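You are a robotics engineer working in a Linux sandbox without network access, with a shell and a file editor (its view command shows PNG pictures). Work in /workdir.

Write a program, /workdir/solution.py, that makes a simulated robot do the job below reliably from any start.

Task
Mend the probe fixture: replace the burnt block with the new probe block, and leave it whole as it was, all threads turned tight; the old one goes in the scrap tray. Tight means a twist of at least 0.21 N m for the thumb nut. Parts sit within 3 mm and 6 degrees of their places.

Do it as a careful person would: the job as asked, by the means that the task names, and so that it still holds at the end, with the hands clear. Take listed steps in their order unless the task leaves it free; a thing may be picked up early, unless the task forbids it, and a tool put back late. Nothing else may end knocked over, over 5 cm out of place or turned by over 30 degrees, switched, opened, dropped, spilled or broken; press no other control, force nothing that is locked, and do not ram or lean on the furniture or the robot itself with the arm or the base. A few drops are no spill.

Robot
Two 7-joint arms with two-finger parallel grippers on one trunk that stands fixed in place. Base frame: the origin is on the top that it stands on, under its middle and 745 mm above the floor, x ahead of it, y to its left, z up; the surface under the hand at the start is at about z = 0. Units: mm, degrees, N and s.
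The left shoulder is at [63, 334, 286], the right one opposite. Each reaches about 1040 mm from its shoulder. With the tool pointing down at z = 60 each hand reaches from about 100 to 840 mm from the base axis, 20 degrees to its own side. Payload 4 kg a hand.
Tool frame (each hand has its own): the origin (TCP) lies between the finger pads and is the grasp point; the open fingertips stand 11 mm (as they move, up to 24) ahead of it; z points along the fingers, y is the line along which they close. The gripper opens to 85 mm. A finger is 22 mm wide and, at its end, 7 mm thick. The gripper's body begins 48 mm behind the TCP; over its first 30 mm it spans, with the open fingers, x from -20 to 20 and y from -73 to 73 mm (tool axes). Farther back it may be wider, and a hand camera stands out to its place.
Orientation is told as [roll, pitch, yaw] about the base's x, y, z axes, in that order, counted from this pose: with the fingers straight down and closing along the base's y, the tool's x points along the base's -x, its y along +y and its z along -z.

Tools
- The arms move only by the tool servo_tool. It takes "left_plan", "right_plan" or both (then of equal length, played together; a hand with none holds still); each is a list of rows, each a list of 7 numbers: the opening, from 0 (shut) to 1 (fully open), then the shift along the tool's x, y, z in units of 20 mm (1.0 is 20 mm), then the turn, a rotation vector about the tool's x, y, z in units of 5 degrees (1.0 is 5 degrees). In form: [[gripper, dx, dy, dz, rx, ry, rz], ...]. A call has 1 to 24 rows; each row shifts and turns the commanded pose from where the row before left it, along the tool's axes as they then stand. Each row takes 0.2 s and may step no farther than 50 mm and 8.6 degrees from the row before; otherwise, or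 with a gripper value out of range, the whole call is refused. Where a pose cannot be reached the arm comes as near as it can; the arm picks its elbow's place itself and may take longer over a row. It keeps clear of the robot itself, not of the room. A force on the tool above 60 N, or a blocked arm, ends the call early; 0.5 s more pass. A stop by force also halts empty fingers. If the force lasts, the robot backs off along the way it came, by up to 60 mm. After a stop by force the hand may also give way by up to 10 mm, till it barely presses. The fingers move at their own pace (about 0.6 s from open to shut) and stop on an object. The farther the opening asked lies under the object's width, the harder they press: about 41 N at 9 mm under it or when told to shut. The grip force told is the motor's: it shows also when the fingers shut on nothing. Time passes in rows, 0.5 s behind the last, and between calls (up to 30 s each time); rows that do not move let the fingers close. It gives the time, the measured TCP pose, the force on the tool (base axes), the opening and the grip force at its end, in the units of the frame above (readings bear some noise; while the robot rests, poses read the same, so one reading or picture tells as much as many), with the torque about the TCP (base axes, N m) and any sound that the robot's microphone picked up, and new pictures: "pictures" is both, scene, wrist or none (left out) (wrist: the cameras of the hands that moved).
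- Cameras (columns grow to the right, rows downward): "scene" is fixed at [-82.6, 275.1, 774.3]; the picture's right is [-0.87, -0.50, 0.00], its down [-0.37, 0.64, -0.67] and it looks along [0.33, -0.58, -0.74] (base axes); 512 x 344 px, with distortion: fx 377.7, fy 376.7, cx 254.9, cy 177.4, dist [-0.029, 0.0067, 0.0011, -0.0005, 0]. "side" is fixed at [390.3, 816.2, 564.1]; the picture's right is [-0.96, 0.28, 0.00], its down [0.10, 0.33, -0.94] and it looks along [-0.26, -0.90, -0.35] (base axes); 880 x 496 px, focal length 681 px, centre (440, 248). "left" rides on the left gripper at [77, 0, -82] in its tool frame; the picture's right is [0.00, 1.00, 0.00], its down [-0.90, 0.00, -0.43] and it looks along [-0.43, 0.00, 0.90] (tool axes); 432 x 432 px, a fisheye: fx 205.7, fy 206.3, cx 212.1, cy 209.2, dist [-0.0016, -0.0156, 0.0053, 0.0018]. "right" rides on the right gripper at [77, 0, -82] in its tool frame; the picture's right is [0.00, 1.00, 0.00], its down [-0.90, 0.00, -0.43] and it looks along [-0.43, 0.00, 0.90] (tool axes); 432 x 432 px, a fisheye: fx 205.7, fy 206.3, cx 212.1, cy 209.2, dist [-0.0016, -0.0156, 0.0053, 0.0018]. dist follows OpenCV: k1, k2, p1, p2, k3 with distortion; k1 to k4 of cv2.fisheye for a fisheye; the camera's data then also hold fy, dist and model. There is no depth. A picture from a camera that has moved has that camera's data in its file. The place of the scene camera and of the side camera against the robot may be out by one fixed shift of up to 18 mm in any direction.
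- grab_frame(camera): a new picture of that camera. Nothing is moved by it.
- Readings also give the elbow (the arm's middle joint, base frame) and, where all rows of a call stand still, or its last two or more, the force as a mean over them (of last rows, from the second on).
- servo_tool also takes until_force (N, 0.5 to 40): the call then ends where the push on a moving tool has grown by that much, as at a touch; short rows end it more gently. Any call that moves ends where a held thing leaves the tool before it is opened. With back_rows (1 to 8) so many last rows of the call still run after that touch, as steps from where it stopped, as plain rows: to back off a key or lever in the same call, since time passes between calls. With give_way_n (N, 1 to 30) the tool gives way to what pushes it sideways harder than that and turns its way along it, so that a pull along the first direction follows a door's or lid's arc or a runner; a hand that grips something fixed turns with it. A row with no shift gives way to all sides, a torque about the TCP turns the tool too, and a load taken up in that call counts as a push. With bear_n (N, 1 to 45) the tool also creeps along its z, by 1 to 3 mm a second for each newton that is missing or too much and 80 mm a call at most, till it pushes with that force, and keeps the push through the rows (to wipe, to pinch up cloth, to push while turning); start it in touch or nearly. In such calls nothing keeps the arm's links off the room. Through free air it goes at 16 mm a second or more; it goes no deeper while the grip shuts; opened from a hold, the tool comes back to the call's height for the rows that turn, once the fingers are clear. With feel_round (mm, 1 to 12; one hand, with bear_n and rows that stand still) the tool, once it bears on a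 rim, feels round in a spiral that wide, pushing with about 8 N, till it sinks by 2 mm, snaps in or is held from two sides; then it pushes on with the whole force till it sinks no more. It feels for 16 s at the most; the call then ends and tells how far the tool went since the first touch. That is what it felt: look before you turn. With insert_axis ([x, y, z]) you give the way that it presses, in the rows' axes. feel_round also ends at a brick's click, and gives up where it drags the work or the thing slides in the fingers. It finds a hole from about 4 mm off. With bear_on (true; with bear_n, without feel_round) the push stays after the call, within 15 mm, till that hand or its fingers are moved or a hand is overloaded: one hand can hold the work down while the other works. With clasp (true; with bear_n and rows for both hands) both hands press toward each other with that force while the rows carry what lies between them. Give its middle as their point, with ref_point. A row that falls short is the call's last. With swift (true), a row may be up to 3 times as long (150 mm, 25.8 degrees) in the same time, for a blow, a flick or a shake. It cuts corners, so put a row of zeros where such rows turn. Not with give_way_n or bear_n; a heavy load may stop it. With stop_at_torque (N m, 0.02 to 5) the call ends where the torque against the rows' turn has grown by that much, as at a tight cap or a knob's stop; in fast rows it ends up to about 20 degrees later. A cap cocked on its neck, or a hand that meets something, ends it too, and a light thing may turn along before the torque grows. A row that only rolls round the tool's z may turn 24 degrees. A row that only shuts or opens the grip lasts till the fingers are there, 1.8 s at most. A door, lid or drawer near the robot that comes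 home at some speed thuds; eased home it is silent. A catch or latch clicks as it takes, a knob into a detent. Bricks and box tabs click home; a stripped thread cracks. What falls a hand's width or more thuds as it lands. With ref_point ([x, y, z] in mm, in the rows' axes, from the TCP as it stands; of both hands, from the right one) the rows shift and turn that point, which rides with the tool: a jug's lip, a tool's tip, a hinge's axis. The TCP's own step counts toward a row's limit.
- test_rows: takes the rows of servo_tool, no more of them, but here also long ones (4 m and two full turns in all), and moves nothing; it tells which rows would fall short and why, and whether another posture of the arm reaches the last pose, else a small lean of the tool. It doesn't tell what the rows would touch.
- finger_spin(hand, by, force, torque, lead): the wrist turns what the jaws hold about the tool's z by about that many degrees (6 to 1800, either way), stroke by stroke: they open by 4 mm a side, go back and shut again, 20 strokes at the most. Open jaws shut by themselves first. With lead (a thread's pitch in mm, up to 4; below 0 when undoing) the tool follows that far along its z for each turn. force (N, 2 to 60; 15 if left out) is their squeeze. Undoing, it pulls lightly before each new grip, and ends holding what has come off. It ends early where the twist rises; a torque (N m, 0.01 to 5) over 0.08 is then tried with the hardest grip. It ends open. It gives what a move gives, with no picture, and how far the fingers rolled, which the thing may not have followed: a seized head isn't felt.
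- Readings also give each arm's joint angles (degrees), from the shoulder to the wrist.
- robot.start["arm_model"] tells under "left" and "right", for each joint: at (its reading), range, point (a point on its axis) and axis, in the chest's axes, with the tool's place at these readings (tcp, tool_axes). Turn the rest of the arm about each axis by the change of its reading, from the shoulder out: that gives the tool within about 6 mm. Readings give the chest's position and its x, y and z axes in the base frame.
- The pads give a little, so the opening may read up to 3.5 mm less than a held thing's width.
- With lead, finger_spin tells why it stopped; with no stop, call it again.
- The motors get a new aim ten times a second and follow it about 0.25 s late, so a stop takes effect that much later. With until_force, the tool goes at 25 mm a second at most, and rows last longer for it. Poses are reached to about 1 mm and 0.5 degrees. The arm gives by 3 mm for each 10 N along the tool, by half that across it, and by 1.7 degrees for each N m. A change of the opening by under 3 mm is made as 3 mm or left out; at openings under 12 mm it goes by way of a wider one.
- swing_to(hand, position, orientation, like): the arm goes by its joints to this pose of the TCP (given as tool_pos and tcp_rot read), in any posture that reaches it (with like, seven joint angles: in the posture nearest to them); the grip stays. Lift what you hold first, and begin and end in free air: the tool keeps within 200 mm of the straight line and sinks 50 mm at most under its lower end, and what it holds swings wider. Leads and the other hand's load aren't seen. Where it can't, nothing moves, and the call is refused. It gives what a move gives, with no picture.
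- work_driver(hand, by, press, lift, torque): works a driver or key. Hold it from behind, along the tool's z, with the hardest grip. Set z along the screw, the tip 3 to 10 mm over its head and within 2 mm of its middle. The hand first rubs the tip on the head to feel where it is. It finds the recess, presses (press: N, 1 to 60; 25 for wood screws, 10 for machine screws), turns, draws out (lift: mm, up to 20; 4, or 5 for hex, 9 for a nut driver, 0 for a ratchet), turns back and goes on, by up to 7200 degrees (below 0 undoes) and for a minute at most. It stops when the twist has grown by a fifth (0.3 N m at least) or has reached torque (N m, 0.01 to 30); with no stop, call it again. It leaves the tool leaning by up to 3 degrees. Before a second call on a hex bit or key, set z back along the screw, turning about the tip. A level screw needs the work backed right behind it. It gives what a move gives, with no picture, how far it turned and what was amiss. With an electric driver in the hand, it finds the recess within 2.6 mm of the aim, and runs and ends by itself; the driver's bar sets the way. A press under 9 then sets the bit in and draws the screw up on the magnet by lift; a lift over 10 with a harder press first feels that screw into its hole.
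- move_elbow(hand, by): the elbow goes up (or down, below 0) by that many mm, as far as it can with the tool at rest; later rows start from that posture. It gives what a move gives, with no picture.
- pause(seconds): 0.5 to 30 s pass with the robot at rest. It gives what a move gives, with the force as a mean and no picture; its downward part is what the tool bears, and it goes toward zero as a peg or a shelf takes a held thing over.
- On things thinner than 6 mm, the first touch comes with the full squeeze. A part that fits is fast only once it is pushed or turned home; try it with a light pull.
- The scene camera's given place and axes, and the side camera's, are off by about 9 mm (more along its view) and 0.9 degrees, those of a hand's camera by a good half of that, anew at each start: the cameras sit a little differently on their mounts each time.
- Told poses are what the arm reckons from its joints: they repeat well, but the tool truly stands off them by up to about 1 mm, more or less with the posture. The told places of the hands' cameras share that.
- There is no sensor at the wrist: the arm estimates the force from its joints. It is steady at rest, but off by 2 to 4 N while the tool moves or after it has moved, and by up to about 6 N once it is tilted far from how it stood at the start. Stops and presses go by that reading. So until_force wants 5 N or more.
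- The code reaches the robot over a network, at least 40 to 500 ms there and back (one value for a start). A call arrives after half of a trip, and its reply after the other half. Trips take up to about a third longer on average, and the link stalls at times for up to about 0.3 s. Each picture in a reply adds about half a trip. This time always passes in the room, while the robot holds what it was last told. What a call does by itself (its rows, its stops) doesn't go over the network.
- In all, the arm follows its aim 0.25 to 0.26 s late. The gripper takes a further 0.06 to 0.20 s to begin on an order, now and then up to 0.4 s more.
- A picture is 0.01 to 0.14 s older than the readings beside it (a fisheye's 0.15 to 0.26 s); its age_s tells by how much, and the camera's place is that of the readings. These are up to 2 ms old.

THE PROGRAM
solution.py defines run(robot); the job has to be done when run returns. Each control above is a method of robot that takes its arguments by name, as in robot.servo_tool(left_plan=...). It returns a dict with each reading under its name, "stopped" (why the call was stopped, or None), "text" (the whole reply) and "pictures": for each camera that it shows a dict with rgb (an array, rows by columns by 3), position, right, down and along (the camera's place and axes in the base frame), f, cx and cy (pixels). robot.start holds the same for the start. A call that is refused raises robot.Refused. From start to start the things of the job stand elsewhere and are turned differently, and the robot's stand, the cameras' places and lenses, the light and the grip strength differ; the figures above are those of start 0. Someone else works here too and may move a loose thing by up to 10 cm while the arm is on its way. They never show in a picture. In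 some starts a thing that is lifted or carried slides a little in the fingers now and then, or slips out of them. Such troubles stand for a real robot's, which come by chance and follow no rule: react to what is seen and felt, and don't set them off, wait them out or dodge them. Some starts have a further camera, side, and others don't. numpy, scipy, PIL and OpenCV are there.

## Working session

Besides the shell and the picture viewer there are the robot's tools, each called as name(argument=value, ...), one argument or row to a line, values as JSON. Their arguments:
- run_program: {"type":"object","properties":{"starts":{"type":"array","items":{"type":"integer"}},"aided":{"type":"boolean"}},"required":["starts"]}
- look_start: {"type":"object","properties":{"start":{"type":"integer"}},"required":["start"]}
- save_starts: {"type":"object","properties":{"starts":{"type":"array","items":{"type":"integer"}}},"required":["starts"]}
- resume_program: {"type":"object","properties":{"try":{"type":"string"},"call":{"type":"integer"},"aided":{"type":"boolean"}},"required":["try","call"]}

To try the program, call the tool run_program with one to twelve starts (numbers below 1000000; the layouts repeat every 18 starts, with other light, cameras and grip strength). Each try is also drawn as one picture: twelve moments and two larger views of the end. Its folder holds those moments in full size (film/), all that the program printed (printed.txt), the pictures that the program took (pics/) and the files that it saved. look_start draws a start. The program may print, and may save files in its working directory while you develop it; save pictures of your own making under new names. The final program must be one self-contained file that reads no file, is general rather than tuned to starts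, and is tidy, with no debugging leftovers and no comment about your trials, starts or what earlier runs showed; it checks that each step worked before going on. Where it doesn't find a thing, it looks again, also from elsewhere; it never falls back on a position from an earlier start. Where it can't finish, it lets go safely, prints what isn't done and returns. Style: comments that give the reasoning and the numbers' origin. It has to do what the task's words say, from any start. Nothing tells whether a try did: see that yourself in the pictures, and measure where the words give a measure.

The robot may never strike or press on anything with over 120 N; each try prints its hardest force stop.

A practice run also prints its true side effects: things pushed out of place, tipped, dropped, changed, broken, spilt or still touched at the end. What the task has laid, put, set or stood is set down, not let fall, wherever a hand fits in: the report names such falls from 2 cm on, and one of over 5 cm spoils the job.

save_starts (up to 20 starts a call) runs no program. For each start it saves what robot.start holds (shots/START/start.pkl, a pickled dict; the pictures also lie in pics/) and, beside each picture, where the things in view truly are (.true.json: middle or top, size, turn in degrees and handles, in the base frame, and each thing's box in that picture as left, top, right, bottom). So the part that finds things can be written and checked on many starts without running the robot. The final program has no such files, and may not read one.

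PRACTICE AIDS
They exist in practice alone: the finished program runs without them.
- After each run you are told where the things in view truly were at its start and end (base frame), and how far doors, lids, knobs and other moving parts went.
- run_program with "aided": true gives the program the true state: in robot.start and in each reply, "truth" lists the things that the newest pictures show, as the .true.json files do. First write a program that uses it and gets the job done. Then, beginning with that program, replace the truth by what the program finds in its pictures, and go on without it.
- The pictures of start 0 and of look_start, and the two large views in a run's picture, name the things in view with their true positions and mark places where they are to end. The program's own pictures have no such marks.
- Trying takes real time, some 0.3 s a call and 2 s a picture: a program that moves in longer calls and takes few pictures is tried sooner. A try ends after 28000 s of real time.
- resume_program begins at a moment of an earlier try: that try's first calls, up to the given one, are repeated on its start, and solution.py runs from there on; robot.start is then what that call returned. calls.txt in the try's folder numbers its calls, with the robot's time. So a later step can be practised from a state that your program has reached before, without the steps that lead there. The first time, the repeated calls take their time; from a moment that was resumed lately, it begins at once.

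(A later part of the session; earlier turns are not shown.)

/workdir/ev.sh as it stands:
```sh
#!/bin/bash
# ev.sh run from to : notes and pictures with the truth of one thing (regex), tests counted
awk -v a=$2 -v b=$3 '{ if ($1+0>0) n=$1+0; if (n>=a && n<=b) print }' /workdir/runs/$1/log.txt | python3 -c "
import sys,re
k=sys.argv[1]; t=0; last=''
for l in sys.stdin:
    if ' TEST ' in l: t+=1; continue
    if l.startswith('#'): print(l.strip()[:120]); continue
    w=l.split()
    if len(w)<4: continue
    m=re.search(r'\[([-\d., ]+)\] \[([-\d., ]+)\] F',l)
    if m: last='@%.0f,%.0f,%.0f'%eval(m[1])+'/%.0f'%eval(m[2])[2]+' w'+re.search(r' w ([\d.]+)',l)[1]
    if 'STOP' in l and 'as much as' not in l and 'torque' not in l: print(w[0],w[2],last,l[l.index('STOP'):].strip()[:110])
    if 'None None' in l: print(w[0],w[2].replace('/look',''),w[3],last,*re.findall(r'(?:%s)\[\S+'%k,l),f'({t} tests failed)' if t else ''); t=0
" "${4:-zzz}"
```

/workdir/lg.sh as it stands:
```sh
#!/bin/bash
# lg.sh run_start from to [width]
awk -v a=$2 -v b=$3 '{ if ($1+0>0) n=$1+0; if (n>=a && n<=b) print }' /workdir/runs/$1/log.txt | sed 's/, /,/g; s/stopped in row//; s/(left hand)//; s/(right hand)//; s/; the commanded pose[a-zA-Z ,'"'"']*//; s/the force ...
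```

```bash
cd /workdir && ./ev.sh 023_start4 44 310 thumb | sed 's/thumb\[177,197,58\]-90\/0//' | cut -c1-170
```

```text
54 set_aside/measure_grip r @64,168,56/-30 w29.2  thumb[63,168,34]-108/0 
#. grip thumb nut [-1.1  0.2 -1.6] [-0.   0.8  0. ] 1.0 1
59 set_aside r @64,168,52/-30 w52.4  thumb[63,169,8]-108/0 
#. remeasure thumb nut 1.0 [2.1 0. ]
#. flipped 0.29
## The thumb nut is on the mat.
63 pick r @62,169,55/-90 w52.4  thumb[63,169,8]-108/0 
#. remeasure thumb nut 0.93 [2.2 0.2]
#. flipped 0.29
66 pick r @64,170,29/-90 w52.4  thumb[63,169,8]-108/0 
#. between 0.75 [1.3 0.3]
#. DROP 0 [177.  72. 113.]
76 search/watch r @177,71,215/-120 w41.2  thumb[162,-18,8]-6/0 
79 search/watch r @94,-10,156/-90 w41.2  thumb[162,-18,8]-6/0 
82 search/watch r @163,59,155/-180 w41.2  thumb[162,-18,8]-6/0 
86 search/watch r @163,60,156/-0 w41.2  thumb[162,-18,8]-6/0 
#. locate [161.9 -21.1  11.8] 60 0.76 0.0
95 search/watch r @161,-20,214/-90 w0.0  thumb[162,-18,8]-6/0 
98 search/watch r @233,-15,155/-90 w0.0  thumb[162,-18,8]-6/0 
101 search/watch r @163,55,155/180 w0.0  thumb[162,-18,8]-6/0 
105 search/watch r @163,55,155/-0 w0.0  thumb[162,-18,8]-6/0 
#. locate [162.5 -21.   11.3] 57 0.78 0.0
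109 pick r @160,-4,59/-102 w52.0  thumb[162,-18,8]-6/0 
#. remeasure thumb nut 0.07 [2.8 0.2]
## The thumb nut has been moved.
112 search/watch r @163,-21,215/-120 w52.0  thumb[162,-18,8]-6/0 
115 search/watch r @92,-16,154/-90 w52.0  thumb[162,-18,8]-6/0 
118 search/watch r @162,54,155/180 w52.0  thumb[162,-18,8]-6/0 
122 search/watch r @162,54,155/0 w52.0  thumb[162,-18,8]-6/0 
#. locate [161.9 -21.1  11.1] 58 0.8 0.0
126 pick r @162,-4,59/-111 w52.0  thumb[162,-18,8]-6/0 
#. remeasure thumb nut 0.07 [2.8 0.3]
## Trouble with the thumb nut: the fingers closed to 18 mm on the thumb nut.
134 search/watch r @162,-21,215/-120 w41.2  thumb[163,-24,8]2/0 
137 search/watch r @92,-18,155/-90 w41.2  thumb[163,-24,8]2/0 
140 search/watch r @164,52,154/180 w41.2  thumb[163,-24,8]2/0 
144 search/watch r @164,52,155/0 w41.2  thumb[163,-24,8]2/0 
#. locate [162.9 -25.7  17. ] 164 0.56 0.0
#. fitted [(1.0, -3, 3), (0.71, 2, 2)]
## The thumb nut is on the mat.
151 search/watch r @163,-26,215/-120 w0.0  thumb[163,-24,8]2/0 
154 search/watch r @93,-19,155/-90 w0.0  thumb[163,-24,8]2/0 
157 search/watch r @163,51,155/180 w0.0  thumb[163,-24,8]2/0 
161 search/watch r @164,51,155/-0 w0.0  thumb[163,-24,8]2/0 
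#. locate [162.7 -27.5   9.8] 50 0.58 0.0
#. fitted [(0.93, -3, 4), (0.69, 2, 4)]
170 search/watch r @163,-26,215/-120 w0.0  thumb[168,20,8]14/0 
173 search/watch r @208,17,154/-120 w0.0  thumb[168,20,8]14/0 
176 search/watch r @208,158,155/-30 w0.0  thumb[168,20,8]14/0 
180 search/watch r @137,17,155/150 w0.0  thumb[168,20,8]14/0 
#. locate [172.4  13.1  34.9] 17 0.87 0.47
183 search/watch r @395,-219,154/150 w0.0  thumb[168,20,8]14/0 
186 search/watch r @325,-220,155/-150 w0.0  thumb[168,20,8]14/0 
189 search/watch r @325,-220,155/60 w0.0  thumb[168,20,8]14/0 
#. locate [ 482.3 -415.6   31.3] 106 0.59 0.37
192 search/watch r @163,-27,295/-150 w0.0  thumb[168,20,8]14/0 
195 search/watch r @15,88,155/-120 w0.0  thumb[168,20,8]14/0 
198 search/watch r @-55,89,155/0 w0.0  thumb[168,20,8]14/0 
202 search/watch r @16,159,156/150 w0.0  thumb[168,20,8]14/0 
#. locate [-73.8 219.5  47.9] 69 -0.16 0.02
205 search/watch r @338,-180,155/120 w0.0  thumb[168,20,8]14/0 
208 search/watch r @338,-180,155/-90 w0.0  thumb[168,20,8]14/0 
211 search/watch r @338,-250,155/180 w0.0  thumb[168,20,8]14/0 
#. locate [ 497.6 -132.5   19.1] 128 0.19 0.3
214 search/watch r @16,201,156/-30 w0.0  thumb[168,20,8]14/0 
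219 search/watch r @-55,200,110/180 w0.0  thumb[168,20,8]14/0 (2 tests failed)
222 search/watch r @156,200,110/-120 w0.0  thumb[168,20,8]14/0 
#. locate [ 64.6 418.7  15.9] 90 0.17 0.1
225 search/watch r @229,-282,200/150 w0.0  thumb[168,20,8]14/0 
228 search/watch r @229,-281,200/60 w0.0  thumb[168,20,8]14/0 
#. locate [ 258.7 -496.5   44. ] 57 0.77 0.71
231 search/watch r @121,45,295/-150 w0.0  thumb[168,20,8]14/0 
234 search/watch r @122,-12,154/-150 w0.0  thumb[168,20,8]14/0 
237 search/watch r @263,-13,154/-30 w0.0  thumb[168,20,8]14/0 
241 search/watch r @263,-13,154/120 w0.0  thumb[168,20,8]14/0 
#. locate [176.  -12.   21.1] 159 1.11 0.5
244 search/watch r @190,-87,154/-180 w0.0  thumb[168,20,8]14/0 
247 search/watch r @259,-156,155/-90 w0.0  thumb[168,20,8]14/0 
250 search/watch r @189,-86,154/-0 w0.0  thumb[168,20,8]14/0 
#. locate [ 177.6 -163.1   18.8] 23 0.08 0.03
254 search/watch r @368,-230,154/150 w0.0  thumb[168,20,8]14/0 
257 search/watch r @298,-159,155/-120 w0.0  thumb[168,20,8]14/0 
260 search/watch r @368,-230,154/-60 w0.0  thumb[168,20,8]14/0 
#. locate [ 495.3 -147.1   13.1] 71 0.09 0.37
263 search/watch r @192,288,109/-120 w0.0  thumb[168,20,8]14/0 
266 search/watch r @193,218,155/0 w0.0  thumb[168,20,8]14/0 
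270 search/watch r @-18,218,110/-180 w0.0  thumb[168,20,8]14/0 
#. locate [ 32.3 471.2  76.5] 173 0.0 0.0
273 search/watch r @119,-136,295/-150 w0.0  thumb[168,20,8]14/0 
292 search/watch r @-18,158,155/-30 w0.0  thumb[168,20,8]14/0 (16 tests failed)
295 search/watch r @-88,159,200/-150 w0.0  thumb[168,20,8]14/0 
299 search/watch r @-158,158,154/60 w0.0  thumb[168,20,8]14/0 
#. locate [-142.1   52.2   89.7] 94 0.06 0.29
305 search/watch/follow @186,-235,196/123 w0.0 STOP stopped in row 18 (right hand): the arm was blocked (upper arm on something outside); the commanded pose 
306 finish/rise/follow @185,-237,205/123 w0.0 STOP stopped in row 2 (right hand): the arm was blocked (upper arm on something outside); the commanded pose i
```

```bash
cd /workdir && for s in 8 9 10; do echo == $s; grep -n -B3 -A2 "DROP" runs/023_start$s/log.txt | grep -v TEST | cut -c1-150; done; ./ev.sh 023_start8 60 270 thumb | sed 's/thumb\[177,-3,58\]-90\/0//' | grep -v "watch l\|watch r" | cut -c1-170
```

```text
== 8
65-70 159.8 follow l 4  [178.1, -127.5, 111.7] [-0.1, -0.1, 90.2] F [0.8, -1.5, -2.3] Tz -0.1 w 29.2  
66-71 160.8  l 2  [101.5, -155.0, 72.7] [-0.3, -0.2, 89.7] F [1.9, -1.0, -1.3] Tz 0.06 w 36.4  
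67-72 162.0  l 3  [101.3, -155.3, 73.5] [0.1, 0.0, 89.8] F [1.7, -1.6, -1.3] Tz -0.06 w 36.4  heard=thud, thud 
68:#. DROP 0 [ 101. -155.   74.]
69-73 163.3 back_off/grip l 2  [101.4, -155.6, 73.2] [0.1, 0.0, 89.8] F [1.2, -1.2, -0.9] Tz -0.02 w 41.2  
70-74 164.5 back_off/rise/follow l 3  [102.1, -155.4, 126.0] [0.1, 0.1, 89.8] F [0.6, 1.8, -3.1] Tz -0.16 w 41.2  
== 9
65-70 173.6 follow l 6  [127.1, -76.2, 111.0] [0.1, 0.0, 89.7] F [0.5, 0.0, -0.3] Tz 0.0 w 29.5  
66-71 176.0  l 4  [56.9, -145.9, 71.8] [0.2, -0.2, 88.7] F [0.4, 0.0, 0.2] Tz 0.09 w 35.6  
67-72 177.3  l 3  [56.9, -145.8, 71.7] [0.2, -0.2, 88.7] F [0.5, 0.0, 0.2] Tz 0.09 w 35.6  heard=thud, thud 
68:#. DROP 0 [  57. -146.   72.]
69-73 179.5 back_off/grip l 2  [56.8, -145.8, 70.5] [0.2, -0.2, 89.2] F [0.5, -0.2, 0.3] Tz 0.07 w 40.7  
70-74 180.9 back_off/rise/follow l 3  [56.6, -146.0, 125.9] [0.2, -0.1, 89.2] F [1.1, 0.4, 0.0] Tz 0.04 w 40.7  
== 10
81-86 202.5 follow l 16  [178.2, -327.6, 111.3] [0.2, -0.1, 150.0] F [-1.5, 1.3, -2.3] Tz -0.03 w 29.2  
82-87 203.8  l 3  [204.1, -327.7, 99.3] [0.0, -0.1, 129.9] F [-1.2, 1.2, -2.4] Tz -0.07 w 36.4  
83-88 205.0  l 3  [204.3, -327.5, 99.3] [0.0, 0.0, 130.1] F [-1.3, 1.5, -2.1] Tz -0.11 w 36.4  
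84:#. DROP 0 [ 204. -328.   99.]
85-89 206.3 back_off/grip l 2  [204.3, -327.5, 99.3] [0.0, 0.0, 130.1] F [-1.2, 1.4, -2.1] Tz -0.1 w 41.8  
86-90 207.5 back_off/rise/follow l 2  [204.7, -327.1, 125.1] [0.0, 0.0, 130.1] F [-0.1, -0.1, -2.5] Tz 0.01 w 41.8  
63 pick l @66,-170,54/90 w52.4  thumb[64,-169,8]-138/0 
#. remeasure thumb nut 1.0 [1.1 0.9]
#. flipped 0.43
66 pick l @65,-170,28/90 w52.4  thumb[64,-169,8]-138/0 
#. between 1.0 [0.2 0.1]
#. DROP 0 [ 101. -155.   74.]
#. locate [39.4 40.5 59.4] 70 -0.01 0.2
#. locate [-38.1 392.5  67.3] 133 -0.37 0.0
#. locate [-101.2 -166.4   21.7] 116 0.25 0.29
#. locate [-89.8 -79.5  18.9] 116 0.27 0.23
#. locate [24.5 50.7 18.8] 132 0.15 0.2
#. locate [ -94.3 -321.6   46.9] 103 0.32 0.58
#. locate [-79.6 362.   23.9] 107 0.02 0.16
#. locate [-40.7 358.4  84.3] 40 -0.12 0.16
#. locate [ 41.6 372.7  43.6] 111 0.71 0.25
## Trouble with the thumb nut: no hand can get at the thumb nut.
## Trouble with the thumb nut: no hand can get at the thumb nut.
## Trouble with the thumb nut: no hand can get at the thumb nut.
## Trouble with the thumb nut: no hand can get at the thumb nut.
```

```bash
cd /workdir && ./lg.sh 023_start9 817 822 260;  ./lg.sh 023_start9 1416 1420 260; ./lg.sh 023_start9 1631 1635 260; ./lg.sh 023_start9 2094 2107 260; ./lg.sh 023_start10 936 940 260;  ./lg.sh 023_start10 1498 1510 260; grep -h move_elbow runs/023*/log.txt | head -3;  grep -h raise_elbow runs/023*/log.txt | cut -c1-150 | head
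```

```text
817 search/watch/route/way/obstacle TEST right : row 3,4 (row 3: the arm would meet the other arm; short by 0.0 mm and 41.0 degrees; another posture of the arm reaches the last pose)
819 1041.4 search/watch/follow r 21  [153.5,222.7,153.2] [0.1,0.2,0.0] F [-0.4,0.9,-1.5] Tz -0.08 w 85.3  
820 1042.6 search/watch/follow r 2  [153.6,222.7,152.9] [0.1,0.2,0.0] F [-0.4,0.9,-1.4] Tz -0.07 w 85.3  
821 1043.8 search/watch/follow r 2  [153.6,222.7,152.9] [0.1,0.2,0.0] F [-0.4,0.9,-1.4] Tz -0.07 w 85.3  
## Trouble with the thumb nut: the arm fell short.
822 1045.0 back_off/grip r 2  [153.6,222.7,152.9] [0.1,0.2,0.0] F [-0.4,0.9,-1.4] Tz -0.07 w 85.3  
1417 1630.8 search/watch/follow l 13  [172.0,-313.2,110.8] [-0.2,-0.1,-149.9] F [1.5,0.2,0.3] Tz 0.0 w 40.7  
1418 1632.0 search/watch/follow l 2  [172.3,-313.2,110.4] [-0.2,-0.1,-149.9] F [1.4,0.2,0.3] Tz 0.0 w 40.7  
1419 1633.2 search/watch/follow l 2  [172.3,-313.2,110.6] [-0.2,-0.1,-149.9] F [1.5,0.2,0.3] Tz -0.01 w 40.7  
## Trouble with the thumb nut: the arm fell short.
1420 1634.4 back_off/grip l 2  [172.3,-313.2,110.6] [-0.2,-0.1,-149.9] F [1.4,0.1,0.2] Tz 0.0 w 40.7  
1631 search/watch/route/way/obstacle TEST left : row 1,2 (row 1: the arm would meet the robot's body; short by 268.0 mm and 17.0 degrees; another posture of the arm reaches the last pose)
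1632 search/watch/route/way/obstacle TEST left : row 1,2 (row 1: the arm would meet the robot's body; short by 262.0 mm and 17.0 degrees; another posture of the arm reaches the last pose)
1634 1820.3 search/watch/follow l 18  [32.3,90.7,155.1] [-0.1,0.1,41.5] F [1.8,0.8,0.5] Tz 0.11 w 40.7  
## Trouble with the thumb nut: the arm fell short.
1635 1821.5 back_off/grip l 2  [32.6,90.5,155.1] [0.0,0.1,41.5] F [1.8,0.8,0.5] Tz 0.12 w 40.7  
2094 2374.4 search/watch/follow l 18  [-127.7,62.2,155.1] [-0.2,-0.1,-178.7] F [1.3,-0.6,-0.9] Tz 0.06 w 40.7  
2095 2374.4 search/watch/look/look l 0  None None F None Tz 0 w None   probe[73,166,15]47/0 guide[127,-15,45]-90/0 thumb[127,47,58]-90/0 thumb[-1629,-562,-730]-158/90 burnt[127,-15,39]-90/0
#. locate [-198.1  107.8   56.2] 97 0.09 0.31
2097 2382.8 search/watch/follow l 24  [-202.3,257.8,155.5] [-0.3,-0.2,6.5] F [1.5,-0.8,-0.1] Tz 0.09 w 40.7  
2098 2385.5 search/watch/follow l 10  [-230.8,330.3,155.4] [0.1,-0.2,-58.8] F [2.1,-0.5,-0.7] Tz 0.11 w 40.7  
2099 2386.7 search/watch/follow l 2  [-226.0,332.9,155.3] [0.1,-0.2,-59.3] F [2.0,-0.4,-0.3] Tz 0.17 w 40.7  
2100 2386.7 search/watch/look/look l 0  None None F None Tz 0 w None   probe[73,166,15]47/0 guide[127,-15,45]-90/0 thumb[127,47,58]-90/0 thumb[-1629,-562,-730]-158/90 burnt[127,-15,39]-90/0
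2102 2392.6 search/watch/follow l 17  [-225.8,332.6,155.0] [0.2,0.0,60.6] F [1.6,-1.1,-0.2] Tz 0.12 w 40.7  
2103 2392.6 search/watch/look/look l 0  None None F None Tz 0 w None   probe[73,166,15]47/0 guide[127,-15,45]-90/0 thumb[127,47,58]-90/0 thumb[-1629,-562,-730]-158/90 burnt[127,-15,39]-90/0
2105 2396.8 search/watch/follow l 13  [-226.0,332.9,154.7] [0.0,-0.1,150.4] F [2.0,-0.4,-0.3] Tz 0.11 w 40.7  
2106 2396.8 search/watch/look/look l 0  None None F None Tz 0 w None   probe[73,166,15]47/0 guide[127,-15,45]-90/0 thumb[127,47,58]-90/0 thumb[-1629,-562,-730]-158/90 burnt[127,-15,39]-90/0
#. locate [-169.2  453.8   62.1] 61 -0.21 0.06
## Trouble with the thumb nut: the left arm finds no way back.
2107 2400.1 back_off/grip l 2  [-226.0,332.9,154.7] [0.0,-0.1,150.3] F [2.0,-0.4,-0.3] Tz 0.11 w 40.7  
936 search/watch/route/way/obstacle TEST right : row 2 (row 2: the arm would meet the robot's body; short by 31.0 mm and 23.0 degrees; another posture of the arm reaches the last pose)
937 search/watch/route/way/obstacle TEST right : row 2 (row 2: the arm would meet the robot's body; short by 23.0 mm and 18.0 degrees; another posture of the arm reaches the last pose)
939 1392.4 search/watch/follow r 20  [-172.6,90.7,133.8] [0.0,-0.1,-3.9] F [0.1,1.6,-0.7] Tz -0.02 w 85.3  
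## Trouble with the thumb nut: the arm fell short.
940 1393.5 back_off/grip r 2  [-172.7,90.3,133.7] [0.0,-0.1,-4.0] F [0.1,1.8,-0.7] Tz -0.03 w 85.3  
1498 search/watch/route/way/obstacle TEST right : row 2,3 (row 2: the arm would meet the robot's body; short by 180.0 mm and 19.0 degrees; another posture of the arm reaches the last pose)
1499 search/watch/route/way/obstacle TEST right : row 2,3 (row 2: the arm would meet the robot's body; short by 120.0 mm and 13.0 degrees; another posture of the arm reaches the last pose)
1500 search/watch/route/way/obstacle TEST right : row 2,3 (row 2: the arm would meet the robot's body; short by 120.0 mm and 13.0 degrees; another posture of the arm reaches the last pose)
1501 search/watch/route/way/obstacle TEST right : row 2 (row 2: the arm would meet the robot's body; short by 284.0 mm and 25.0 degrees; another posture of the arm reaches the last pose)
1502 search/use/retire/route/way/obstacle TEST right : row 1,2 (row 1: the arm would meet the robot's body; short by 276.0 mm and 75.0 degrees; another posture of the arm reaches the last pose)
1503 search/use/retire/route/way/obstacle TEST right : row 1,2,3 (row 1: the arm would meet the robot's body; short by 279.0 mm and 75.0 degrees; another posture of the arm reaches the last pose)
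1504 search/use/retire/route/way/obstacle TEST right : row 1,2,3 (row 1: the arm would meet the robot's body; short by 283.0 mm and 75.0 degrees; another posture of the arm reaches the last pose)
1505 search/use/retire/route/way/obstacle TEST right : row 1,2,3,4 (row 1: the arm would meet the robot's body; short by 68.0 mm and 27.0 degrees; another posture of the arm reaches the last pose)
1506 search/use/retire/route/way/obstacle TEST right : row 1,2,3,4 (row 1: the arm would meet the robot's body; short by 67.0 mm and 26.0 degrees; another posture of the arm reaches the last pose)
1507 search/use/retire/route/way/obstacle TEST right : row 1,2,3,4 (row 1: the arm would meet the robot's body; short by 71.0 mm and 26.0 degrees; another posture of the arm reaches the last pose)
1508 search/use/retire/route/way/obstacle TEST right : row 1,2,3,4 (row 1: the arm would meet the robot's body; short by 71.0 mm and 26.0 degrees; another posture of the arm reaches the last pose)
1509 search/use/retire/route/way/obstacle TEST right : row 1,2,3,4 (row 1: the arm would meet the robot's body; short by 214.0 mm and 27.0 degrees; another posture of the arm reaches the last pose)
## Trouble with the thumb nut: the right arm finds no way back.
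1510 1507.7 back_off/grip r 2  [-172.7,90.3,133.7] [0.0,-0.1,-4.0] F [0.2,1.8,-0.5] Tz -0.02 w 85.3  
151 290.9 search/watch/route/raise_elbow l 0 {'by': 96.0} [82.2, 573.3, 154.8] [0.0, -0.1, -179.9] F [-0.5, 2.7, -1.1] Tz -0.01 w 41.8  
449 749.7 search/watch/route/raise_elbow r 0 {'by': 80.10000000000002} [-208.9, -222.8, 155.2] [0.2, 0.1, -119.8] F [0.5, 2.0, -2.1] Tz -0.07 w 85.3  
465 780.1 search/watch/route/raise_elbow r 0 {'by': 139.89999999999998} [-61.8, -477.5, 199.2] [0.0, 0.0, 120.0] F [1.6, 2.6, -1.3] Tz -0.11 w 85.3  
473 796.2 search/watch/route/raise_elbow r 0 {'by': 73.0} [8.0, -547.4, 201.3] [0.1, -0.3, -150.0] F [1.2, 2.6, -3.3] Tz -0.15 w 85.3  
105 193.2 search/watch/route/raise_elbow l 0 {'by': 61.80000000000001} [-46.8, 492.7, 200.3] [-0.1, 0.0, -119.6] F [0.1, 0.3, -1.6] Tz 0.08 w 41.2  
109 198.5 search/watch/route/raise_elbow l 0 {'by': 93.0} [23.3, 563.1, 154.5] [0.1, 0.0, 150.2] F [0.9, 0.0, -1.1] Tz -0.06 w 41.2  
96 206.3 search/watch/route/raise_elbow l 0 {'by': 97.19999999999999} [-165.9, -198.9, 155.2] [-0.1, 0.1, -29.9] F [0.9, 1.1, 0.8] Tz 0.05 w 40.7  
253 378.9 search/watch/route/raise_elbow l 0 {'by': 64.0} [-224.6, -268.5, 110.6] [0.0, 0.0, 29.8] F [0.9, 1.1, -0.4] Tz -0.01 w 40.7  
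296 431.1 search/watch/route/raise_elbow l 0 {'by': 69.10000000000002} [-7.6, -229.1, 155.9] [0.1, 0.1, -60.1] F [0.5, 0.0, 0.6] Tz 0.09 w 40.7  
445 644.0 search/watch/route/raise_elbow l 0 {'by': 80.0} [344.4, -273.4, 111.0] [0.1, 0.0, 90.0] F [0.8, -0.8, -0.5] Tz -0.01 w 40.7  
```

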